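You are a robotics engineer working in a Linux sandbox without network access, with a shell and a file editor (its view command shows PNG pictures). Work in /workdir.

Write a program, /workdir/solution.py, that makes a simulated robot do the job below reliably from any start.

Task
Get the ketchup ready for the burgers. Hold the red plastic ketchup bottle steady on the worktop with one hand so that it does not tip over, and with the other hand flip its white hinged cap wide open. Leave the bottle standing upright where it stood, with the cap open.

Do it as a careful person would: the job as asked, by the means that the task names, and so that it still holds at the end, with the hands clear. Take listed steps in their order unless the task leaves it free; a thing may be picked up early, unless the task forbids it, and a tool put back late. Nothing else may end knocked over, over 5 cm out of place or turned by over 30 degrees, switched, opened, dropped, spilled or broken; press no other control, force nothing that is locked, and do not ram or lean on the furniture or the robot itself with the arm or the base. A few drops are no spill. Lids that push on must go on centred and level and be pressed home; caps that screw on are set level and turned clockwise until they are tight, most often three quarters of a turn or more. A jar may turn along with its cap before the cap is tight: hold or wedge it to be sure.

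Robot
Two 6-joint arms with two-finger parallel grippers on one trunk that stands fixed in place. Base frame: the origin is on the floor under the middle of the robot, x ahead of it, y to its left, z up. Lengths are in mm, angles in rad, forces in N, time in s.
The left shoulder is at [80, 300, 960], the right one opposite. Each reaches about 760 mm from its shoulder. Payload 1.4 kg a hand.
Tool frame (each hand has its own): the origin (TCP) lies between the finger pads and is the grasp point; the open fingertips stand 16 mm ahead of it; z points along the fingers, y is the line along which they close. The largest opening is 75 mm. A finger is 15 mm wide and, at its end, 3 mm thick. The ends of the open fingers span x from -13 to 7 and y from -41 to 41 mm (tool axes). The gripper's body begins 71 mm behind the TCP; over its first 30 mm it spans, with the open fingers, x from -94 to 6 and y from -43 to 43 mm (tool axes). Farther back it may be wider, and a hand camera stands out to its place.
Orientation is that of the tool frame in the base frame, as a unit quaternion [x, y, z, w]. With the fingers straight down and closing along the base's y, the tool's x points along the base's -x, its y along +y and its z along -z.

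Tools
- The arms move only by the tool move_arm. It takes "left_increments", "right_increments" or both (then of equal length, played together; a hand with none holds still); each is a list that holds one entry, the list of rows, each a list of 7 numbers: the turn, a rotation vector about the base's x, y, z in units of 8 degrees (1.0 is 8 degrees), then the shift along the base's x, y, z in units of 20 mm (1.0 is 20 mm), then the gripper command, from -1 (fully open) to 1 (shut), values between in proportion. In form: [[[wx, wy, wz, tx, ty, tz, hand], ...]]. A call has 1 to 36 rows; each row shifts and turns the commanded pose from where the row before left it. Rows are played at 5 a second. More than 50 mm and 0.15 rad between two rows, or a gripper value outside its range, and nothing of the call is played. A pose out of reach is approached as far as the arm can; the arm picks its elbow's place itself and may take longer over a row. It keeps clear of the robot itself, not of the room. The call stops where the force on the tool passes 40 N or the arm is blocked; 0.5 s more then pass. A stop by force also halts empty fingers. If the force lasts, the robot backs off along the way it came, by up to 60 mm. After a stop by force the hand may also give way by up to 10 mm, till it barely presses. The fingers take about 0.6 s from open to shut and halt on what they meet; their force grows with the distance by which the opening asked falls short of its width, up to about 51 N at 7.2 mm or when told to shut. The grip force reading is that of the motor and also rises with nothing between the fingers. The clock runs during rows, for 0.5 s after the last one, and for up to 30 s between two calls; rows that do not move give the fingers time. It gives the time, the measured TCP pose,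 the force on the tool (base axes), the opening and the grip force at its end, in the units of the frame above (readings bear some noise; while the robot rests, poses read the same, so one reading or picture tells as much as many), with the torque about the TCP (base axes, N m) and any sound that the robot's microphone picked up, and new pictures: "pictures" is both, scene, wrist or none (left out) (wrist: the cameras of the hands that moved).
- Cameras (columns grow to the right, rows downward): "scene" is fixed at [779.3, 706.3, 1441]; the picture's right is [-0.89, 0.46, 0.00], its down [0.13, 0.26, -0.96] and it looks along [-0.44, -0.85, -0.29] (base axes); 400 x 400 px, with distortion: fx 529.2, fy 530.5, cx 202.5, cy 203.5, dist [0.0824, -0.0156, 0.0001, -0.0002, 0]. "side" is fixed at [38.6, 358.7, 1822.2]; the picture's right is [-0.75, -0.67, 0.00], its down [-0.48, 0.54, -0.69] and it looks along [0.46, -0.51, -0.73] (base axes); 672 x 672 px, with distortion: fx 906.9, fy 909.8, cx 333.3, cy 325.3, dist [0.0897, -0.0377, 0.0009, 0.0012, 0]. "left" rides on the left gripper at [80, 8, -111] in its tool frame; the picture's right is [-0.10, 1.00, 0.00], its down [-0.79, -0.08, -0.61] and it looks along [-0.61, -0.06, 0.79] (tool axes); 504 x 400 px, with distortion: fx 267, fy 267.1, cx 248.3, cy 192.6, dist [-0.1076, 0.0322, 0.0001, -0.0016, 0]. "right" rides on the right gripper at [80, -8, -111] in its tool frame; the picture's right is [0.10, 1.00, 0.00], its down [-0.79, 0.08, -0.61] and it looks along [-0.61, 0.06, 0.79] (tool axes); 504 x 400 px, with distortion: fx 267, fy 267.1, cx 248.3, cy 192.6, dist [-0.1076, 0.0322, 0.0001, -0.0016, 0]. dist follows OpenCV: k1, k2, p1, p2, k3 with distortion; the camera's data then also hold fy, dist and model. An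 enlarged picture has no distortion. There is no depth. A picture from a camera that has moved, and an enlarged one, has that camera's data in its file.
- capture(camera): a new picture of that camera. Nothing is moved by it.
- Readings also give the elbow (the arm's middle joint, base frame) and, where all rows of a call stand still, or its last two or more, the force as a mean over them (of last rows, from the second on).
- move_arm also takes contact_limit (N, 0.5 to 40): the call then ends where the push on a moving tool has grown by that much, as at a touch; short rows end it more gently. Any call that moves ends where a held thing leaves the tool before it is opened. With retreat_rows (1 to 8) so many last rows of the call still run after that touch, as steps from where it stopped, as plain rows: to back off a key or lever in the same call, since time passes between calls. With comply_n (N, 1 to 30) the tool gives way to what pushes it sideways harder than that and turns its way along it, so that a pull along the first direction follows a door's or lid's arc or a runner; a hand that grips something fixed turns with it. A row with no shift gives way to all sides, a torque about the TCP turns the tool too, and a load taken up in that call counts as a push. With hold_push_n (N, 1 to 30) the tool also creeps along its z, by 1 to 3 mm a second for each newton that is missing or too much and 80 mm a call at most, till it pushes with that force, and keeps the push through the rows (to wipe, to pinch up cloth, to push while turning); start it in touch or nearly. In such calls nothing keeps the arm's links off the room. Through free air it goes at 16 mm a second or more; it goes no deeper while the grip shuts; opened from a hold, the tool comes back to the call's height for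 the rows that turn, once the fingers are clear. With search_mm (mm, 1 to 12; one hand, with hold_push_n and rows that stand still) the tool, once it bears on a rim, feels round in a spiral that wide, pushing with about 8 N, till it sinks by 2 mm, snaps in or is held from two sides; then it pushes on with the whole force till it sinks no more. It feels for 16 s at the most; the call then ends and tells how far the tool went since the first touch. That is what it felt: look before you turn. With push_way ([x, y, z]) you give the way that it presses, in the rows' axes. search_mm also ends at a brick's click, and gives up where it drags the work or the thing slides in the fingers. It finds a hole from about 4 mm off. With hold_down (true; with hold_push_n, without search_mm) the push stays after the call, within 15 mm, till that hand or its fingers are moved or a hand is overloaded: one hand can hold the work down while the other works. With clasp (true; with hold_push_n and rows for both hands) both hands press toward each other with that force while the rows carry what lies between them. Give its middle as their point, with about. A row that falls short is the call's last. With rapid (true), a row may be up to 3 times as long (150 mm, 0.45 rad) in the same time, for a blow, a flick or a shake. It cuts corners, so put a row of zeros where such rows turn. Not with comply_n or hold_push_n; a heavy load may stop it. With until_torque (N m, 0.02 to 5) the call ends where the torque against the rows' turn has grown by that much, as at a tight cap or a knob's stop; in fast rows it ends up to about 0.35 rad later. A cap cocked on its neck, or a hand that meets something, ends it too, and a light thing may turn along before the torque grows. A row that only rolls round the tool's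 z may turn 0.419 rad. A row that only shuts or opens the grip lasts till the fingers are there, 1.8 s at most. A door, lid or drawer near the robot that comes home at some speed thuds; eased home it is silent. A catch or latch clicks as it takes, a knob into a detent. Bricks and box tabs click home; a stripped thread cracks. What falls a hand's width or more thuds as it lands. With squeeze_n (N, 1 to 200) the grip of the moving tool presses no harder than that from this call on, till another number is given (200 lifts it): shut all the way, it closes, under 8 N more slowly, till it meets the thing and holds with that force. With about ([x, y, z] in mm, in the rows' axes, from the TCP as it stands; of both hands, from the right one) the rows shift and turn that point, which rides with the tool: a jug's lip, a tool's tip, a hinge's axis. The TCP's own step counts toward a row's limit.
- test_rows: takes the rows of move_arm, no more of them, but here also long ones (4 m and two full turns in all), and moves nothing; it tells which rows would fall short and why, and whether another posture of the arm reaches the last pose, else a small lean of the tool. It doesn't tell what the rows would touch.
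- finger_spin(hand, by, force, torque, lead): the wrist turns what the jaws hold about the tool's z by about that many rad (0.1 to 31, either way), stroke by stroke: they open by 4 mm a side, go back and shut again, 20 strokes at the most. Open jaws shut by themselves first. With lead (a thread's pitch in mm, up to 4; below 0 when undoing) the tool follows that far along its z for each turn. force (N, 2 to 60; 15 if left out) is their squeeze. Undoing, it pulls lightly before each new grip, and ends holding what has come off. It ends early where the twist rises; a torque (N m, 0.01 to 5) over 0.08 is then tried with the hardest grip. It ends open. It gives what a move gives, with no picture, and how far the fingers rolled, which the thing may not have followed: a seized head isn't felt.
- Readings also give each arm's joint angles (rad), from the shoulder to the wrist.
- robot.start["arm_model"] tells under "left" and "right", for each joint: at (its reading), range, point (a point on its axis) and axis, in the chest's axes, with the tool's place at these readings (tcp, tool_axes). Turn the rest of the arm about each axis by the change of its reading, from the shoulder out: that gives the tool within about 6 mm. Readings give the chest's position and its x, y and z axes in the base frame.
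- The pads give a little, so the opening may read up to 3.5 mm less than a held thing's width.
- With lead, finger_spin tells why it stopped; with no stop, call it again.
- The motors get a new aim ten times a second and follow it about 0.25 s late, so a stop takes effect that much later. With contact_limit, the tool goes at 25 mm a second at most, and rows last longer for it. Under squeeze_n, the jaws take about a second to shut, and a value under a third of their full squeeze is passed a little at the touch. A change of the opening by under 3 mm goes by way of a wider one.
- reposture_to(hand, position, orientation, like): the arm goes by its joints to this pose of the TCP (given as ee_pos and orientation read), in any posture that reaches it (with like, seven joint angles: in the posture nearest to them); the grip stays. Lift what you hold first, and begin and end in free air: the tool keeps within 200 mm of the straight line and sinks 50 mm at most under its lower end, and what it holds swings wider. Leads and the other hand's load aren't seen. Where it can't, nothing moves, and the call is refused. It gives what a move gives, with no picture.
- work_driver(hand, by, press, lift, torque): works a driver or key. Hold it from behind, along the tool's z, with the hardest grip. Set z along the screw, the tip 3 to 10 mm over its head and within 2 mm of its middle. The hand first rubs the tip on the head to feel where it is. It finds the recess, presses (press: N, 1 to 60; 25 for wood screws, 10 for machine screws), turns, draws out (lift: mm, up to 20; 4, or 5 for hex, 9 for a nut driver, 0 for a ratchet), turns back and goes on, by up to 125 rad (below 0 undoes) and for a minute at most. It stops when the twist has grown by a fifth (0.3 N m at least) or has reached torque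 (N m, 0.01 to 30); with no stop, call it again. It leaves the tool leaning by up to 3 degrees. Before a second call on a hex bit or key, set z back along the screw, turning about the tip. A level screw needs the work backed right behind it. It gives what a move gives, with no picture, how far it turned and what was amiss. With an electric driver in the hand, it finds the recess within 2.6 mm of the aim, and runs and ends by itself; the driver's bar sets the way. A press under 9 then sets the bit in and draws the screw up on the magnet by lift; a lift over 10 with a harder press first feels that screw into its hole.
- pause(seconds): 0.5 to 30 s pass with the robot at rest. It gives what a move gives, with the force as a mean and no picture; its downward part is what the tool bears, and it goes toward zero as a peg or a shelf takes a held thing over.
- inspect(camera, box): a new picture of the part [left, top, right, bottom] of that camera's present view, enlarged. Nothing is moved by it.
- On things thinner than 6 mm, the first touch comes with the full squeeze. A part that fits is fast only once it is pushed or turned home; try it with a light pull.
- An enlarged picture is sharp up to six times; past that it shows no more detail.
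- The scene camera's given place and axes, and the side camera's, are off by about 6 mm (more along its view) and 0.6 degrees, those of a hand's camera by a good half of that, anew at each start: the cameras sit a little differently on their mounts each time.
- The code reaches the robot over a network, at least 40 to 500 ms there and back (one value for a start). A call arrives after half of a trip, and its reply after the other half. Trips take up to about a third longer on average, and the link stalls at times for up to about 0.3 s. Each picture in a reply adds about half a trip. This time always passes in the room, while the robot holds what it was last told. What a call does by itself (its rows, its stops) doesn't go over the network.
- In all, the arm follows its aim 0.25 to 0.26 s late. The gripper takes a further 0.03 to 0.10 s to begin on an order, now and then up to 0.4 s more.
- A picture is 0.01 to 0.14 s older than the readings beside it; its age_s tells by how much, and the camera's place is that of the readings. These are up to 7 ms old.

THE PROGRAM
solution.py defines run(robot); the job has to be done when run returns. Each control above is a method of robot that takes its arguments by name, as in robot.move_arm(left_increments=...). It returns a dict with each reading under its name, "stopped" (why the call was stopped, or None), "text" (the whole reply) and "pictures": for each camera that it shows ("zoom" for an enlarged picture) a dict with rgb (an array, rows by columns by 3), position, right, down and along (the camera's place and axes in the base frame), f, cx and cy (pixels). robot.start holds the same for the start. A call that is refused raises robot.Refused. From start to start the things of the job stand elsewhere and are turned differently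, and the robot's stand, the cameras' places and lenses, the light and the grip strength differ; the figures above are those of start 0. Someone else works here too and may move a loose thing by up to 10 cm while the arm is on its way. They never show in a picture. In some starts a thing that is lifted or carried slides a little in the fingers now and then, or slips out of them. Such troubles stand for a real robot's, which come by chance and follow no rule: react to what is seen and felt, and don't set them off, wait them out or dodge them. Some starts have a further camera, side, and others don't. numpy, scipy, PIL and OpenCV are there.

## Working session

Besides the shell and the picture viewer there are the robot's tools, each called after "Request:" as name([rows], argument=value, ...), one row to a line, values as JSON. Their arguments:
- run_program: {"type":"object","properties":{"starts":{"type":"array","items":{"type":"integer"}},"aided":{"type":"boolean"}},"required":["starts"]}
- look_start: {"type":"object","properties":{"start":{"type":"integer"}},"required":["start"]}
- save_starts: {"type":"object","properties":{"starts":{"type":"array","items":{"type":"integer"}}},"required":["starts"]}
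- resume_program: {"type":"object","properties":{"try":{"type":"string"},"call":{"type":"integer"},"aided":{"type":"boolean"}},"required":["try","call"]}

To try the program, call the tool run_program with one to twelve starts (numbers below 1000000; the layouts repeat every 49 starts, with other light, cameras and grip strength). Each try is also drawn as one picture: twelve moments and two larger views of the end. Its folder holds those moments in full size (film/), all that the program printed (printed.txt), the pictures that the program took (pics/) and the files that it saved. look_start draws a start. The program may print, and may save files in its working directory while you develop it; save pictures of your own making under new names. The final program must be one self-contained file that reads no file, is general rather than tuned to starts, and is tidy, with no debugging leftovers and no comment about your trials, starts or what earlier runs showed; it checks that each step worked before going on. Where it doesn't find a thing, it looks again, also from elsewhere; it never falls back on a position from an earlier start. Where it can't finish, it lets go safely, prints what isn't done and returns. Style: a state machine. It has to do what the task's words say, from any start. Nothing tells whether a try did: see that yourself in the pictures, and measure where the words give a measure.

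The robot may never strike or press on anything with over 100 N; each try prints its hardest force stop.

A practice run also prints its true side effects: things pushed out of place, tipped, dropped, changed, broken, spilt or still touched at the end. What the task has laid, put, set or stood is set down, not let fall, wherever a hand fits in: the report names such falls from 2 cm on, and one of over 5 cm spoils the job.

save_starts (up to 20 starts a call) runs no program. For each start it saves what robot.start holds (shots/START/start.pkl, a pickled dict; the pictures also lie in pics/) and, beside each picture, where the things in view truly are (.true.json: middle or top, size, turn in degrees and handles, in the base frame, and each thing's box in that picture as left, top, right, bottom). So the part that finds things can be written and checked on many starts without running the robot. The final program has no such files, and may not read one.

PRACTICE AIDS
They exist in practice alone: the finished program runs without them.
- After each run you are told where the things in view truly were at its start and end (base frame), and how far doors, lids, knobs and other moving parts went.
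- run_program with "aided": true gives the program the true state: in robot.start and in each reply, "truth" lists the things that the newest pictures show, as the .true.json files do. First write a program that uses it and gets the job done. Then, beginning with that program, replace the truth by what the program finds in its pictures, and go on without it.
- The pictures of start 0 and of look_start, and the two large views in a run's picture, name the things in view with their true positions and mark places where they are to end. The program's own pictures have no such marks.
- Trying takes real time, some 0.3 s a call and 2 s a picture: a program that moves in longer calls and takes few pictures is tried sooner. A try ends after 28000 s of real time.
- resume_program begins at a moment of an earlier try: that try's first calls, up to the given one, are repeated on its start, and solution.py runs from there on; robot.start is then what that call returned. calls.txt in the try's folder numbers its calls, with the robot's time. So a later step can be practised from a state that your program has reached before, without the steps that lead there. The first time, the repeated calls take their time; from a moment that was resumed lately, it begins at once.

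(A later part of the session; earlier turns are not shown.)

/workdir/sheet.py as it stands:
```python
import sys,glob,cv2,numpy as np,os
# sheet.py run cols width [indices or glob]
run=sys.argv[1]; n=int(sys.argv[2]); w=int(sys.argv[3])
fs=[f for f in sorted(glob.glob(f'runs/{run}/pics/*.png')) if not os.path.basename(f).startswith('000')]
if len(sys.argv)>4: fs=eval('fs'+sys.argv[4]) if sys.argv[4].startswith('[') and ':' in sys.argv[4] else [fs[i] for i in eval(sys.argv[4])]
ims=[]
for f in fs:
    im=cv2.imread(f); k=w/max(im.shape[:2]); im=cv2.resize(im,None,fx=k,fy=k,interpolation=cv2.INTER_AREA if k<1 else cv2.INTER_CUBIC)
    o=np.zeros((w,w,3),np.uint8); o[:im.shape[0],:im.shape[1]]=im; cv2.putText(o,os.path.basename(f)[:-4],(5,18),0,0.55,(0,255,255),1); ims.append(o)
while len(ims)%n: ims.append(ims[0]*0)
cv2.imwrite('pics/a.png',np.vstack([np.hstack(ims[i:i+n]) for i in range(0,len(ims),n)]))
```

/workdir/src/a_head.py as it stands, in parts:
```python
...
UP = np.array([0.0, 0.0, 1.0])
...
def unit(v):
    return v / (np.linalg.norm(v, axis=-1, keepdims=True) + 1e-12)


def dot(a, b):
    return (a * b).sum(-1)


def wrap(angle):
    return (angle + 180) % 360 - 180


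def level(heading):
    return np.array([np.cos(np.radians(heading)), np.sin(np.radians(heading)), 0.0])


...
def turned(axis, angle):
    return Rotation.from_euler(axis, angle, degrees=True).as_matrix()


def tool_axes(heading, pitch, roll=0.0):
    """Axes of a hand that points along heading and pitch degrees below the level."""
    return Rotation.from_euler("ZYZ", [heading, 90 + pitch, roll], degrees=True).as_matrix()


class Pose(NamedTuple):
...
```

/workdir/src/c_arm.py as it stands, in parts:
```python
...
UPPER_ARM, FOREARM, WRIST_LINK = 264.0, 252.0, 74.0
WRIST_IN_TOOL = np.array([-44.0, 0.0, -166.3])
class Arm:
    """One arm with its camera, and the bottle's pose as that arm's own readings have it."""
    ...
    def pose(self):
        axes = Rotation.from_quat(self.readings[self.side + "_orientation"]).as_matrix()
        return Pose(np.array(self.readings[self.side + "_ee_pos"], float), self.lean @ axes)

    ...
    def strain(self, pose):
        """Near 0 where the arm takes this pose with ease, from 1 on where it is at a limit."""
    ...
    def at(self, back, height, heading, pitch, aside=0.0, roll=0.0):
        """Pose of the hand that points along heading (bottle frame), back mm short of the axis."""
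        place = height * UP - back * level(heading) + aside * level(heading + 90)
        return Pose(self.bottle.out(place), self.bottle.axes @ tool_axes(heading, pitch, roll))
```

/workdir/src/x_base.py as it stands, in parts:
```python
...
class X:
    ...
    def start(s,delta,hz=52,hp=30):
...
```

```bash
cd /workdir; head -8 runs/008_start0/printed.txt | cut -c1-210; for r in runs/022* runs/023*; do echo == $r; grep -v "^ *[lr] t" $r/printed.txt | grep -i "lid\|^V" | cut -c1-130 | head -9; done; echo; tail -8 runs/027_start369/printed.txt | cut -c1-150;  tail -6 runs/027_start271/printed.txt | cut -c1-150
```

```text
 l t19.9 [ 511.    22.4 1000.5] err [ 1.   2.5 -0.1] [-0.  -0.1  0. ] F [-3.6, 5.8, -1.5] w 75.0 0.0  
 l t21.0 [ 509.8   20.4 1000.8] err [-0.2  0.5  0.2] [ 0.1 -0.1 -0.1] F [-2.2, 3.6, -0.3] w 75.0 0.1  
grip l t24.4 [ 509.7   20.4 1000.4] err [-0.1  0.  -0.4] [-0.2  0.3  0.3] F [-4.3, 4.0, 0.2] w 49.1 4.4  
3 l t26.3 [ 510.7   22.6 1000.1] err [ 0.9  2.2 -0.7] [-0.9  0.6  1.2] F [-2.0, 3.3, -0.4] w 49.0 5.5  
{'name': 'tomato ketchup bottle', 'centre': [517.0, 29.0, 1008.0], 'corners': [[555.0, 35.0, 1030.0], [497.0, 61.0, 1030.0], [478.0, 19.0, 912.0], [534.0, -8.0, 912.0]], 'top_z': 1125.0}
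grip l t28.0 [ 510.8   22.7 1000.2] err [ 1.   2.3 -0.6] [-0.9  0.6  1.2] F [-2.0, 2.1, 0.6] w 49.0 5.8  
6 l t29.9 [ 511.    22.7 1000.3] err [ 1.2  2.3 -0.5] [-0.9  0.6  1.2] F [-1.6, 2.9, 0.3] w 49.0 5.8  
{'name': 'tomato ketchup bottle', 'centre': [517.0, 29.0, 1008.0], 'corners': [[555.0, 35.0, 1030.0], [497.0, 61.0, 1030.0], [478.0, 19.0, 912.0], [534.0, -8.0, 912.0]], 'top_z': 1126.0}
== runs/022_start124
V 2
   TRUE t35.2 w74.9 [561, 55, 1008] -53.0 0 lid [561, 55, 1110] piv [577, 67, 1107] tab [543, 42, 1107] -0.0
   TRUE t37.5 w44.1 [560, 54, 1009] SOFT 1124.0 lid [559, 53, 1109] piv [575, 65, 1106] tab [542, 40, 1106] 0.2
   TRUE t39.0 w42.6 [558, 51, 1009] SOFT 1127.0 lid [555, 46, 1109] piv [571, 58, 1106] tab [537, 34, 1104] -0.0
   TRUE t40.4 w42.5 [559, 51, 1009] SOFT 1124.0 lid [555, 48, 1109] piv [572, 60, 1106] tab [538, 36, 1105] -0.0
== runs/022_start173
V 3
   TRUE t42.1 w75.1 [561, 55, 1008] -53.0 0 lid [561, 55, 1110] piv [577, 67, 1107] tab [543, 42, 1107] -0.0
   TRUE t44.8 w75.1 [561, 55, 1008] -53.0 0 lid [561, 55, 1110] piv [577, 67, 1107] tab [543, 42, 1107] 0.0
   TRUE t47.3 w44.2 [561, 54, 1009] SOFT 1121.0 lid [561, 52, 1110] piv [577, 65, 1106] tab [544, 39, 1106] 0.2
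   TRUE t49.1 w42.9 [560, 52, 1009] SOFT 1123.0 lid [559, 50, 1109] piv [575, 62, 1106] tab [542, 36, 1105] 0.0
== runs/022_start26
V 0
   TRUE t33.3 w75.0 [561, 55, 1008] -53.0 0 lid [561, 55, 1110] piv [577, 67, 1107] tab [543, 42, 1107] -0.0
   TRUE t34.5 w75.0 [561, 55, 1008] -53.0 0 lid [560, 55, 1110] piv [577, 68, 1107] tab [543, 42, 1107] -0.0
   TRUE t36.8 w43.7 [559, 52, 1009] SOFT 1123.0 lid [557, 48, 1110] piv [574, 60, 1106] tab [540, 35, 1105] 0.2
   TRUE t38.0 w43.0 [559, 51, 1009] SOFT 1124.0 lid [556, 47, 1109] piv [573, 59, 1106] tab [539, 35, 1105] 0.2
== runs/022_start75
V 1
   TRUE t40.5 w74.9 [561, 55, 1008] -53.0 0 lid [561, 55, 1110] piv [577, 67, 1107] tab [543, 42, 1107] -0.0
   TRUE t42.3 w74.9 [561, 56, 1008] -53.0 0 lid [560, 56, 1110] piv [576, 68, 1107] tab [543, 43, 1107] -0.0
   TRUE t45.1 w43.8 [558, 52, 1009] SOFT 1123.0 lid [554, 49, 1110] piv [571, 61, 1107] tab [537, 37, 1105] -0.0
   TRUE t46.7 w42.8 [558, 52, 1009] SOFT 1123.0 lid [553, 49, 1109] piv [570, 60, 1107] tab [536, 36, 1105] -0.0
== runs/023_start124
V 2
   TRUE t36.4 w74.9 [561, 55, 1008] -53.0 0 lid [561, 55, 1110] piv [577, 67, 1107] tab [543, 42, 1107] -0.0
   TRUE t38.2 w74.9 [561, 55, 1008] -53.0 0 lid [561, 54, 1110] piv [577, 66, 1107] tab [544, 41, 1107] 0.0
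   TRUE t39.5 w74.9 [558, 51, 1008] -53.0 2 lid [561, 54, 1111] piv [577, 66, 1106] tab [543, 40, 1108] 0.3
   TRUE t40.9 w74.9 [558, 51, 1008] -53.0 2 lid [561, 54, 1112] piv [577, 66, 1106] tab [544, 41, 1111] 4.0
   TRUE t42.2 w74.9 [558, 51, 1008] -53.0 2 lid [561, 54, 1114] piv [577, 66, 1106] tab [544, 41, 1114] 8.5
   TRUE t43.6 w74.9 [558, 52, 1008] -53.0 3 lid [562, 55, 1115] piv [577, 66, 1106] tab [545, 42, 1117] 12.6
   TRUE t44.9 w74.9 [558, 52, 1008] -53.0 3 lid [563, 55, 1117] piv [578, 66, 1106] tab [546, 42, 1120] 16.4
   TRUE t46.2 w74.9 [558, 52, 1008] -52.0 3 lid [564, 56, 1118] piv [578, 67, 1106] tab [547, 43, 1123] 20.5
== runs/023_start173
V 3
   TRUE t43.8 w75.1 [561, 55, 1008] -53.0 0 lid [561, 55, 1110] piv [577, 67, 1107] tab [543, 42, 1107] -0.0
   TRUE t46.5 w75.1 [561, 55, 1008] -53.0 0 lid [560, 55, 1110] piv [577, 67, 1107] tab [543, 42, 1107] 0.1
   TRUE t48.2 w75.1 [554, 51, 1009] -53.0 3 lid [559, 54, 1111] piv [575, 66, 1106] tab [541, 41, 1109] 0.4
   TRUE t50.0 w75.1 [555, 51, 1009] -53.0 3 lid [560, 55, 1113] piv [575, 66, 1106] tab [542, 41, 1112] 4.8
   TRUE t51.8 w75.1 [554, 51, 1009] -53.0 3 lid [560, 54, 1114] piv [575, 66, 1106] tab [542, 41, 1116] 9.3
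   TRUE t53.5 w75.1 [555, 51, 1009] -53.0 4 lid [562, 56, 1115] piv [577, 67, 1106] tab [545, 43, 1118] 12.5
   TRUE t55.2 w75.1 [556, 51, 1009] -53.0 4 lid [563, 57, 1117] piv [577, 67, 1106] tab [546, 44, 1121] 16.7
   TRUE t57.0 w75.1 [556, 51, 1009] -52.0 4 lid [564, 57, 1118] piv [577, 68, 1106] tab [547, 44, 1124] 20.5
== runs/023_start26
V 0
   TRUE t33.4 w75.0 [561, 55, 1008] -53.0 0 lid [561, 55, 1110] piv [577, 67, 1107] tab [543, 42, 1107] -0.0
   TRUE t34.5 w75.0 [561, 55, 1008] -53.0 0 lid [560, 55, 1110] piv [577, 67, 1107] tab [543, 42, 1107] -0.0
   TRUE t35.8 w75.0 [558, 53, 1008] -53.0 1 lid [560, 54, 1111] piv [576, 67, 1107] tab [542, 41, 1108] 0.5
   TRUE t37.3 w75.0 [543, 42, 1009] SOFT 1119.0 lid [537, 38, 1109] piv [554, 50, 1107] tab [520, 25, 1104] 0.1
   TRUE t39.6 w43.8 [548, 45, 1009] SOFT 1125.0 lid [548, 43, 1110] piv [564, 55, 1106] tab [530, 31, 1106] -0.0
   TRUE t41.2 w43.8 [548, 45, 1009] SOFT 1124.0 lid [548, 44, 1110] piv [565, 56, 1106] tab [531, 31, 1106] 0.0
   TRUE t42.9 w43.8 [548, 45, 1009] SOFT 1123.0 lid [548, 44, 1110] piv [565, 56, 1106] tab [531, 32, 1106] 0.0
== runs/023_start75
V 1
   TRUE t41.8 w74.9 [561, 55, 1008] -53.0 0 lid [561, 55, 1110] piv [577, 67, 1107] tab [543, 42, 1107] -0.0
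   TRUE t43.6 w74.9 [561, 55, 1008] -53.0 0 lid [561, 55, 1110] piv [577, 67, 1107] tab [543, 42, 1107] -0.0
   TRUE t45.2 w74.9 [556, 52, 1008] -53.0 2 lid [559, 54, 1111] piv [575, 66, 1106] tab [542, 41, 1109] 0.6
   TRUE t46.9 w74.9 [555, 51, 1009] -53.0 4 lid [560, 54, 1112] piv [576, 66, 1106] tab [543, 41, 1111] 3.2
   TRUE t48.5 w74.9 [555, 51, 1009] -53.0 3 lid [561, 54, 1114] piv [576, 66, 1106] tab [543, 41, 1115] 7.9
   TRUE t50.1 w51.0 [553, 49, 1009] SOFT 1109.0 lid [556, 52, 1116] piv [571, 62, 1106] tab [539, 38, 1119] 17.5
   TRUE t52.1 w44.1 [552, 49, 1010] SOFT 1110.0 lid [556, 52, 1116] piv [570, 62, 1106] tab [538, 39, 1120] 18.5
   TRUE t54.1 w44.1 [552, 49, 1010] SOFT 1110.0 lid [555, 51, 1116] piv [569, 62, 1106] tab [538, 39, 1121] 19.1

servo left [-11.5   0.4  65.9] want [-12.   0.  66.]
servo right [ -1.3 -43.6 210.7] want [  0. -50. 207.]
both r t33.0 [ 571.3   57.4 1118.4] err [-0.  -0.5 -1.2] [ 0.5 -0.1  0. ] F [-9.1, -5.1, -0.4] w 37.6 58.9  
   TRUE t33.0 w74.9 [556, 54, 1008] -53.0 2 lid [558, 57, 1111] piv [575, 69, 1107] tab [541, 44, 1109] 0.5
      loc [  0.7   1.  205. ] 37.6 [-9.1, -5.1, -0.4] 
grip l t34.8 [543.   53.4 992.8] err [-3.6 -5.3 -0.8] [ 0.3  0.2 -1.3] F [4.6, -0.7, 1.8] w 45.1 21.5 stopped in row 1 (right hand): the held thing le
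   TRUE t34.8 w45.1 [553, 49, 1009] SOFT 1127.0 lid [550, 47, 1109] piv [567, 59, 1106] tab [533, 34, 1105] -0.0
      loc [ -2.7   3.8 218.8] 0.2 [-1.2, -1.9, -1.5] 
servo right [  0.2 -41.5 190.7] want [  0. -42. 190.]
servo right [ -1.1 -37.3 190.5] want [  0. -38. 190.]
   TRUE t36.6 w75.1 [561, 55, 1008] -53.0 0 lid [561, 55, 1110] piv [577, 67, 1107] tab [544, 42, 1107] 0.2
      loc [ -0.8 -36.2 192.5] 0.2 [-1.6, -2.2, -3.7] 
   TRUE t38.7 w42.1 [560, 53, 1009] SOFT 1116.0 lid [559, 51, 1110] piv [575, 64, 1106] tab [542, 38, 1106] 0.4
      loc [ -3.9 -37.2 189.8] 0.2 [-0.7, -1.7, 0.0] 
```

```bash
cd /workdir; for r in 027_start173 027_start320 026_start173 026_start222 026_start271 026_start124; do echo == $r; grep "TRUE\|loc\|^V" runs/$r/printed.txt | cut -c1-130 | sed 's/lid \[[^]]*\]//' | paste -sd' ' | sed 's/TRUE/\n/g; s/  */ /g'; done
```

```text
== 027_start173
V 3 
 t36.5 w37.5 [560, 54, 1009] SOFT 1127.0 piv [576, 65, 1106] tab [542, 40, 1106] -0.0 loc [ 0.4 3. 222.4] 0.1 [1.0, 0.1, 2.2] 
 t38.2 w37.6 [557, 49, 1009] SOFT 1127.0 piv [569, 55, 1107] tab [535, 31, 1104] -0.0 loc [ -5.9 13.6 209.1] 0.1 [2.9, 2.7, 3.7] 
 t39.8 w37.5 [559, 50, 1009] SOFT 1127.0 piv [572, 58, 1107] tab [538, 34, 1105] -0.0 loc [ -7.5 33.6 201.5] 0.1 [-4.6, -2.6, 1.8] 
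 t41.6 w37.5 [559, 50, 1009] SOFT 1127.0 piv [574, 60, 1107] tab [539, 36, 1106] -0.0 loc [ -2.9 24.7 222.8] 0.1 [-3.9, -2.5, 0.1] 
== 027_start320
V 6 
 t39.3 w42.8 [560, 53, 1009] SOFT 1127.0 piv [575, 63, 1106] tab [542, 38, 1106] -0.0 loc [ 1.9 -48.8 190.3] 0.1 [-0.4, -0.8, -0.6] 
 t40.8 w41.5 [561, 53, 1009] SOFT 1122.0 piv [578, 63, 1106] tab [544, 38, 1106] -0.0 loc [ -3.3 -34.7 208.4] 0.1 [-7.3, -3.5, 2.0] 
 t42.5 w41.5 [561, 53, 1009] SOFT 1123.0 piv [576, 64, 1106] tab [543, 38, 1106] 0.4 loc [ -5.3 -27.9 220.5] 0.1 [-2.6, -0.5, 0.5] 
== 026_start173
V 3 
 t32.4 w41.3 [561, 51, 1008] SOFT 1126.0 piv [573, 64, 1106] tab [538, 40, 1105] -0.0 loc [ 1.1 -51.8 182. ] 0.0 [-0.6, 1.3, 1.4] 
 t34.6 w41.3 [562, 52, 1008] SOFT 1126.0 piv [576, 66, 1105] tab [542, 42, 1105] -0.0 loc [ 0.6 -36.2 171.6] 0.0 [-7.2, -4.0, 0.6] 
 t36.5 w41.3 [563, 52, 1008] SOFT 1119.0 piv [577, 66, 1105] tab [543, 41, 1105] 0.2 loc [ 0. -35.5 171.1] 0.0 [-4.4, -1.8, -4.0] 
 t38.3 w41.3 [563, 52, 1008] SOFT 1120.0 piv [577, 66, 1105] tab [543, 41, 1105] 0.1 loc [ -7.4 -34.1 200.6] 0.0 [-4.3, -2.2, -0.9] 
 t40.0 w41.3 [562, 52, 1008] SOFT 1123.0 piv [576, 65, 1105] tab [542, 41, 1105] 0.1 loc [ -4. -30.6 225.1] 0.0 [-1.2, 1.2, -4.6]
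== 026_start222
V 4 
 t33.7 w41.8 [560, 52, 1008] SOFT 1124.0 piv [571, 64, 1106] tab [537, 40, 1105] -0.0 loc [ 1. -52.8 181.5] 0.3 [-0.1, 1.1, -1.2] 
 t35.9 w41.8 [561, 53, 1008] SOFT 1122.0 piv [573, 67, 1105] tab [539, 43, 1105] -0.0 loc [ -1.3 -37.1 204.8] 0.3 [-10.4, -6.7, 1.8] 
 t37.2 w41.5 [560, 53, 1008] SOFT 1131.0 piv [572, 66, 1106] tab [537, 42, 1105] -0.0 loc [ -1.7 -31.4 262.6] 0.3 [-0.6, 0.3, -2.1]
== 026_start271
V 5 
 t30.5 w41.1 [559, 53, 1008] SOFT 1121.0 piv [570, 64, 1106] tab [536, 39, 1104] -0.0 loc [ 1. -48.5 184.4] 0.2 [0.2, 1.2, -0.5] 
 t32.3 w41.1 [559, 52, 1008] SOFT 1124.0 piv [572, 63, 1106] tab [538, 38, 1104] 0.1 loc [ -6.7 -26.1 219.1] 0.2 [0.0, 2.4, 3.2] 
 t33.9 w41.1 [559, 52, 1008] SOFT 1121.0 piv [572, 62, 1106] tab [538, 37, 1104] -0.0 loc [ -7.8 -26.8 212.9] 0.2 [-3.1, -0.9, -2.4] 
 t35.3 w41.1 [559, 52, 1008] SOFT 1122.0 piv [572, 62, 1106] tab [538, 37, 1104] 0.1 loc [ -4.7 -25.7 223.7] 0.2 [-3.0, -0.1, -3.1]
== 026_start124
V 2 
 t32.7 w74.9 [562, 56, 1008] -53.0 0 piv [578, 68, 1107] tab [545, 43, 1107] -0.0 loc [ 0.8 2.9 201.9] 37.7 [-1.6, -0.2, 7.4] 
 t35.0 w44.4 [558, 51, 1008] SOFT 1113.0 piv [571, 59, 1106] tab [537, 34, 1104] 0.1 loc [ -0.6 3.6 212.3] 0.0 [-0.6, -0.2, 8.7]
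```

```bash
cd /workdir; cat src/a_head.py src/b_vision.py src/c_arm.py > /tmp/core.py; cat > t_plan.py <<'EOF'
import sys,json,glob; sys.path.insert(0,'/tmp')
from core import *
for no in range(49):
    T={}
    for f in glob.glob(f'shots/{no}/pics/*.true.json'):
        j=json.load(open(f)); j=j['things'] if isinstance(j,dict) else j
        for t in j: T[t['name'].split()[-1]]=t
    if 'bottle' not in T: print(no,'none'); continue
    b=Pose(np.r_[T['bottle']['centre'][:2],910.],turned('z',T['bottle']['yaw'])); arms=[Arm(None,k,{}) for k in('left','right')]
    for a in arms: a.bottle=b
    out=[]
    for hl in (0,90,180,270):
        st=[];d=999
        for a,h in zip(arms,(hl,hl+90)):
            P=[a.at(130,115,h,25),a.at(80,68,h,25),a.at(15,58,h,25)] if h%180==0 else [a.at(70,200,h,25),a.at(5,176,h,28),a.at(-30,215,h,20) if h%360==90 else a.at(20,212,h,-15)]
            st.append([a.strain(p) for p in P])
            if 'roll' in T: d=min(d,min(np.linalg.norm(p.out(WRIST_IN_TOOL)[:2]-T['roll']['centre'][:2]) for p in P))
        out.append((max(map(max,st)),hl,st,d))
    out.sort()
    print(no,b.place[:2].astype(int),end=' ')
    for m,hl,st,d in out[:2]:
        if m<1.1: print('|','L' if hl%180==0 else 'R','front' if hl in(0,90) else 'behind',int(wrap(hl+b.yaw)),'/'.join(''.join('%d'%min(9,10*x) for x in s) for s in st),int(d),end=' ')
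    print()
EOF
python3 t_plan.py
```

```text
0 [514  23] | L behind -27 000/001 364 
1 [ 579 -108] 
2 [491  28] | L front -16 000/213 254 
3 [463 -44] | L front -18 000/411 196 
4 [484  46] | L behind -1 200/786 265 
5 [492 102] 
6 [516 191] 
7 [455 -66] | R front -26 000/420 179 
8 [527 145] 
9 [490 -22] | R behind -53 001/000 299 
10 [ 443 -111] | R front -66 001/000 273 
11 [489  70] | R behind -43 001/000 328 
12 [ 588 -122] 
13 [586 -27] 
14 [465 -37] | R behind -12 002/763 209 
15 [483  98] | R front -58 100/000 478 
16 [498  55] | R behind -4 002/753 210 
17 [537  65] | L front -47 000/026 404 
18 [492 137] | R front -63 522/000 487 
19 [473  43] | L behind -26 000/001 313 
20 [639  53] 
21 [535  56] | L front -49 000/015 416 
22 [487 -82] | R behind -52 000/000 258 
23 [520  55] 
24 [597 168] 
25 [526   9] | R behind -41 000/000 319 
26 [561  55] | L front -53 000/048 359 
27 [494 -28] | L front -10 000/633 190 
28 [497 -63] | L behind -66 000/001 317 
29 [ 472 -105] | L behind -21 000/538 190 
30 [519  96] | R behind -46 002/000 362 
31 [619 -71] 
32 [573  62] | R behind -5 000/858 218 
33 [561   7] | R front -39 003/000 235 
34 [504 -17] | R front -37 000/000 207 
35 [600 -94] | L front -28 000/489 147 
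36 [456 -41] | L front -50 000/000 303 
37 [514  63] | R behind -11 001/431 176 
38 [505  -4] | L behind -39 000/001 255 
39 [467  58] | R front -82 754/310 480 
40 [542 142] | R front -24 000/000 332 
41 [638 -13] 
42 [520 -13] | R front -20 000/431 164 
43 [468  19] | L front -76 642/000 425 
44 [ 504 -130] | R behind -14 390/996 120 
45 [533 -59] | L behind -70 200/000 288 
46 [599 156] | R front -56 357/007 450 
47 [627 -54] 
48 [486  15] | R behind -59 002/000 319 
```

```bash
cd /workdir; cat kin0.py | head -50; python3 -c "
import pickle
s=pickle.load(open('shots/0/start.pkl','rb'))
m=s['arm_model']['left']
print(m)"
```

```text
import pickle,numpy as np
from scipy.spatial.transform import Rotation as Rot
np.set_printoptions(suppress=True,precision=2,linewidth=200)
def fk(m,q):
    R=np.eye(3);t=np.zeros(3);pts=[];axs=[]
    for i in range(7):
        p=np.array(m['point'][i]);a=np.array(m['axis'][i])
        pts.append(R@p+t);axs.append(R@a)
        Ri=Rot.from_rotvec(a*(q[i]-m['at'][i])).as_matrix()
        t=t+R@(p-Ri@p);R=R@Ri
    return np.array(pts),np.array(axs),R@m['tcp']+t,R@np.array(m['tool_axes']).T,R@np.array(m['tool_axes'])
for st in (0,38):
  s=pickle.load(open(f'shots/{st}/start.pkl','rb'))
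  for h in ('left','right'):
    m=s['arm_model'][h]
    p,a,t,R,R2=fk(m,[0,0,0,np.pi/2,0,np.pi/2,0])
    print(np.hstack([p,a]));print(t);print(np.hstack([R,R2]))
{'at': [-0.00192, 0.13614, 0.0, 2.0663, 0.92677, 1.57603, -0.00314], 'range': [[-2.58309, 3.01942], [-1.53589, 2.05949], [0.0, 0.0], [0.03491, 3.05433], [-1.53589, 1.53589], [0.03491, 3.10669], [-2.05949, 2.05949]], 'point': [[60.0, 300.0, -40.9], [80.0, 300.0, 0.0], [80.0, 300.0, 0.0], [115.8, 300.1, 261.6], [349.0, 300.5, 165.3], [389.4, 300.6, 91.8], [350.4, 300.7, 56.0]], 'axis': [[0.0, 0.0, -1.0], [-0.0019, 1.0, 0.0], [0.0, 0.0, 0.0], [-0.0019, 1.0, 0.0], [-0.0019, 1.0, 0.0], [0.9999, 0.0019, 0.0124], [-0.0124, -0.0053, 0.9999]], 'slides': [False, False, False, False, False, False, False], 'tcp': [308.0, 301.5, -75.5], 'tool_axes': [[-0.9999, 0.0012, -0.0124], [0.0011, 1.0, 0.0053], [0.0124, 0.0053, -0.9999]]}
```

```bash
cd /workdir; ls runs/021_start0/pics | head -20; python3 sheet.py 021_start0 2 700 '[0:4]'
```

```text
000_left.json
000_left.png
000_right.json
000_right.png
000_scene.json
000_scene.png
000_side.json
000_side.png
006_zoom.json
006_zoom.png
011_zoom.json
011_zoom.png
013_zoom.json
013_zoom.png
016_zoom.json
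016_zoom.png
```

View /workdir/pics/a.png

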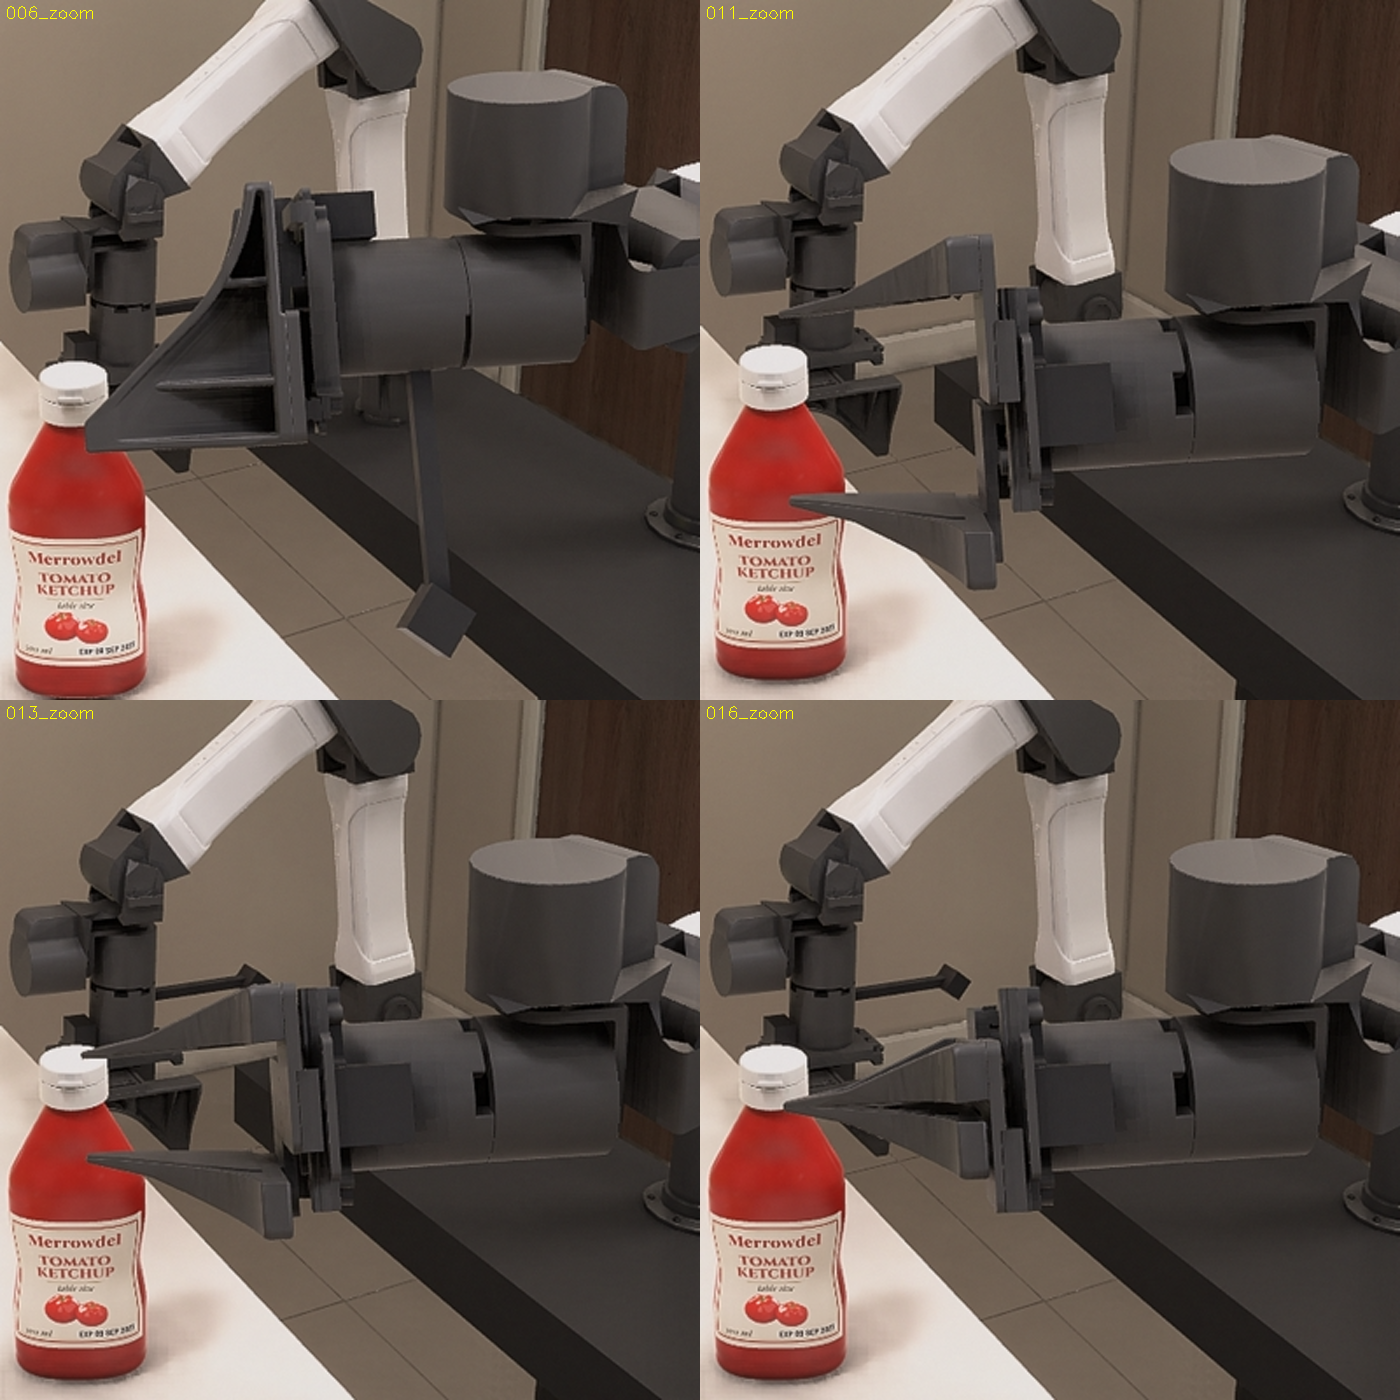

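```bash
cd /workdir; cat > geo.py <<'EOF'
import sys,json,glob; sys.path.insert(0,'/tmp')
from core import *
from scipy.spatial import cKDTree
from functools import lru_cache
@lru_cache(None)
def cloud(w):
    P=[]
    for z in np.arange(16,-59,-2.):
        top=np.interp(-z,[-16,9,29,40,48],[-4,-30,-50,-70,-96]); t=np.interp(-z,[-16,48],[3,27])
        for x in np.linspace(top,6.5,int((6.5-top)/3)+2):
            for y in np.linspace(0,t,int(t/3)+2): P+=[[x,w/2+y,z],[x,-w/2-y,z]]
    def box(a,b): return np.array(np.meshgrid(*[np.linspace(i,j,int(abs(j-i)/3)+2) for i,j in zip(a,b)])).reshape(3,-1).T.tolist()
    P+=box([-90,-w/2-20,-70],[6,w/2+20,-58])+box([-94,-43,-83],[6,43,-71])+box([-94,-17,-101],[-72,17,-83])+box([-72,-28,-190],[-16,28,-83])+box([72,-20,-138],[101,20,-105])+box([-16,-10,-125],[80,10,-112])
    return np.array(P)
def at(back,z,h,p,roll=0): return Pose(z*UP-back*level(h),tool_axes(h,p,roll))
def gap(A,wa,B,wb):
    a=A.out(cloud(wa)); b=B.out(cloud(wb)); return min(cKDTree(a).query(b,distance_upper_bound=30)[0].min(),30)
def joints(base,pose):
    wrist,ahead=pose.out(WRIST_IN_TOOL),pose.axes[:,2]
    outward=unit((wrist-base)*[1,1,0]); link=unit(dot(ahead,outward)*outward+ahead[2]*UP)
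    span=wrist-WRIST_LINK*link-base-20*outward; length=np.linalg.norm(span)
    cosine=(FOREARM**2+length**2-UPPER_ARM**2)/(2*FOREARM*length)
    forearm=np.arctan2(span[2],dot(span,outward))-np.arccos(np.clip(cosine,-1,1))
    return length,np.degrees(forearm-np.arctan2(link[2],dot(link,outward)))-14,np.degrees(np.arccos(min(1,dot(link,ahead))))
def strain(base,pose):
    l,b,a=joints(base,pose); return max((l-450)/60,(abs(b)-50)/35,(a-45)/38,0)
def things(no):
    T={}
    for f in glob.glob(f'shots/{no}/pics/*.true.json'):
        j=json.load(open(f)); j=j['things'] if isinstance(j,dict) else j
        for t in j: T[t['name'].split()[-1]]=t
    return T
if __name__=='__main__':
    print('old',gap(at(12,58,0,25),44,at(10,174,90,22),52),gap(at(12,58,0,25),44,at(8,181,90,22),52),gap(at(12,58,0,25),44,at(0,186,90,2),52))
    for hb,hz,hp in ((18,112,0),(18,108,4),(18,118,-5),(22,50,25)):
        print(hb,hz,hp,[[int(gap(at(hb,hz,0,hp),44,at(5,175,d,p),52)) for d in (70,75,80,90,100,110)] for p in (8,25)])
EOF
python3 geo.py
cat > t_plan.py <<'EOF'
from geo import *
bases=[np.array([60,300,960.]),np.array([60,-300,960.])]
for no in range(49):
    T=things(no); b=Pose(np.r_[T['bottle']['centre'][:2],910.],turned('z',T['bottle']['yaw'])); out=[]
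    W=lambda p:Pose(b.out(p.place),b.axes@p.axes)
    for hi,s in ((0,1),(1,-1)):
      for hb in (0,180):
        for off in range(-20,21,5):
          PA=[W(at(k,z,hb+off,0)) for k,z in((90,115),(18,112))]; sa=max(strain(bases[hi],p) for p in PA)
          if sa>1.2: continue
          for g in range(-30,31,5):
            H=hb+s*90+g
            if s*(H-hb-off)<80: continue
            front=(hb+s*90)%360==90
            for p in (8,15,22):
              PB=[W(at(70,200,H,p)),W(at(5,176,H,p)),W(at(-30,215,H,5) if front else at(0,208,H,p))]; sb=max(strain(bases[1-hi],q) for q in PB)
              d=min(np.linalg.norm(q.out(WRIST_IN_TOOL)[:2]-T['roll']['centre'][:2]) for q in PA+PB) if 'roll' in T else 999
              out.append((max(sa,.4)+max(sb,.4)+.02*abs(off)+.01*abs(g)+.01*(22-p),'LR'[hi],'front ' if front else 'behind',int(wrap(hb+b.yaw)),'off',off,'g',g,'p',p,'%.1f %.1f'%(sa,sb),int(d)))
    o=min(out) if out else None
    if o is None or o[0]>.81 or o[-1]<200: print(no,b.place[:2].astype(int),*(o[1:] if o else []))
EOF
python3 t_plan.py
```

```text
old 0.6539159685646062 2.4045560815723603 2.435603257439694
18 112 0 [[0, 0, 0, 3, 11, 16], [0, 0, 0, 8, 15, 17]]
18 108 4 [[0, 0, 0, 1, 8, 15], [0, 0, 0, 3, 12, 16]]
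18 118 -5 [[0, 0, 0, 6, 13, 15], [0, 1, 4, 12, 15, 16]]
22 50 25 [[2, 3, 3, 6, 8, 8], [7, 8, 9, 9, 9, 8]]
1 [ 579 -108] L front  -1 off -15 g -25 p 22 0.0 0.3 122
3 [463 -44] L front  -18 off 0 g 0 p 22 0.1 0.3 192
4 [484  46] L behind -1 off 0 g -10 p 22 0.3 0.4 272
5 [492 102] R behind 9 off 0 g 10 p 22 0.3 0.4 504
6 [516 191] L behind -36 off 0 g 0 p 8 0.1 0.5 385
7 [455 -66] R front  64 off 0 g 0 p 22 0.5 0.0 181
8 [527 145] L behind -60 off 10 g 0 p 8 0.3 0.2 424
12 [ 588 -122] R front  16 off 0 g 10 p 15 0.1 1.2 301
13 [586 -27] R behind 14 off 0 g 10 p 8 0.0 0.3 385
14 [465 -37] R behind 78 off -10 g 0 p 22 0.5 0.0 249
16 [498  55] R behind 86 off -10 g 0 p 22 0.4 0.0 227
20 [639  53] R front  45 off 0 g 0 p 15 0.0 0.4 240
23 [520  55] L front  1 off 0 g -10 p 15 0.2 0.4 255
27 [494 -28] L front  -10 off 0 g 0 p 22 0.1 0.4 185
29 [ 472 -105] L behind -21 off 0 g 0 p 22 0.0 0.4 186
31 [619 -71] R front  37 off 0 g 5 p 15 0.0 0.9 267
32 [573  62] R behind 85 off -10 g 0 p 22 0.4 0.1 232
35 [600 -94] L front  -28 off 0 g -5 p 22 0.0 0.3 149
37 [514  63] R behind 79 off 0 g 0 p 22 0.5 0.0 182
39 [467  58] R front  8 off 0 g 5 p 22 0.3 0.4 489
41 [638 -13] R front  61 off 0 g 0 p 15 0.2 0.7 199
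42 [520 -13] R front  70 off 0 g 0 p 22 0.5 0.0 169
43 [468  19] L front  -76 off 10 g 0 p 22 0.3 0.0 426
44 [ 504 -130] L behind -104 off 20 g 10 p 22 0.4 0.0 382
47 [627 -54] R front  54 off 0 g 0 p 15 0.1 0.8 163
```

```bash
cd /workdir; cat > t_plan.py <<'EOF'
from geo import *
bases=[np.array([60,300,960.]),np.array([60,-300,960.])]
def seg(a,b,c): t=np.clip(dot(c-a,b-a)/dot(b-a,b-a),0,1); return np.linalg.norm(a+t*(b-a)-c)
for no in range(49):
    T=things(no); b=Pose(np.r_[T['bottle']['centre'][:2],910.],turned('z',T['bottle']['yaw'])); out=[]
    W=lambda p:Pose(b.out(p.place),b.axes@p.axes)
    for hi,s in ((0,1),(1,-1)):
      for hb in (0,180):
        for off in range(-15,16,5):
          PA=[W(at(k,z,hb+off,0)) for k,z in((90,118),(20,115))]; sa=max(strain(bases[hi],p) for p in PA)
          if sa>1.2: continue
          for D in (90,95,100,110):
            H=hb+off+s*D; g=H-hb-s*90
            front=(hb+s*90)%360==90
            for p in (0,8,15):
              PB=[W(at(70,200,H,p)),W(at(5,176,H,p)),W(at(-26,215,H,0) if front else at(0,208,H,p))]; sb=max(strain(bases[1-hi],q) for q in PB)
              ws=[q.out(WRIST_IN_TOOL)[:2] for q in (PA if hi else PB)]
              d=min(seg(w,bases[1][:2],np.array(T['roll']['centre'][:2])) for w in ws) if 'roll' in T else 999
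              wide=max(abs(q.out(WRIST_IN_TOOL)[1]) for q in PA+PB)
              out.append((sa**3+sb**3+.03*abs(off)+.01*abs(g)+.002*(15-p)+max(wide-260,0)/100,'LR'[hi],'front ' if front else 'behind',int(wrap(hb+b.yaw)),'off',off,'g',g,'p',p,'%.1f %.1f'%(sa,sb),int(wide),int(d)))
    o=min(out) if out else None
    if o is None or o[0]>.12 or o[-1]<170: print(no,b.place[:2].astype(int),*(o[1:] if o else []))
EOF
python3 t_plan.py
```

```text
1 [ 579 -108] R behind -1 off 15 g 15 p 0 0.0 0.6 170 273
4 [484  46] L behind -1 off 0 g 0 p 15 0.3 0.6 173 247
5 [492 102] L front  9 off -10 g -10 p 15 0.0 0.5 117 252
6 [516 191] L behind -36 off 0 g 0 p 0 0.1 0.1 341 335
7 [455 -66] R front  64 off 0 g 0 p 15 0.5 0.0 296 181
8 [527 145] L behind -60 off 10 g 10 p 8 0.3 0.1 341 342
12 [ 588 -122] R front  16 off 10 g 10 p 8 0.0 0.9 234 261
13 [586 -27] R behind 14 off 0 g 0 p 0 0.0 0.5 202 383
14 [465 -37] R behind 78 off -10 g -10 p 15 0.5 0.0 274 249
15 [483  98] R front  32 off 0 g 0 p 15 0.0 0.2 283 423
16 [498  55] R behind 86 off -5 g -5 p 15 0.6 0.0 198 217
18 [492 137] R front  27 off 0 g 0 p 15 0.0 0.5 332 404
23 [520  55] L front  1 off -5 g -5 p 15 0.0 0.5 163 234
27 [494 -28] L front  -10 off 0 g 0 p 15 0.1 0.6 243 174
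29 [ 472 -105] L behind -21 off 0 g 0 p 15 0.0 0.5 309 178
31 [619 -71] R front  37 off 0 g 0 p 8 0.0 0.7 225 267
32 [573  62] R behind 85 off 0 g 0 p 15 0.7 0.0 193 213
35 [600 -94] L front  -28 off 0 g 0 p 15 0.0 0.3 287 128
37 [514  63] R behind 79 off 0 g 0 p 15 0.5 0.0 188 162
39 [467  58] R front  8 off 0 g 0 p 15 0.3 0.7 275 412
41 [638 -13] R front  61 off 0 g 0 p 15 0.2 0.4 237 166
42 [520 -13] R front  70 off 0 g 0 p 15 0.5 0.0 253 169
43 [468  19] L front  -76 off 5 g 5 p 15 0.5 0.0 261 377
44 [ 504 -130] L behind -104 off 15 g 15 p 15 0.6 0.0 133 376
46 [599 156] R front  34 off 0 g 0 p 15 0.0 0.3 337 402
47 [627 -54] R front  54 off 0 g 0 p 15 0.1 0.5 261 163
```

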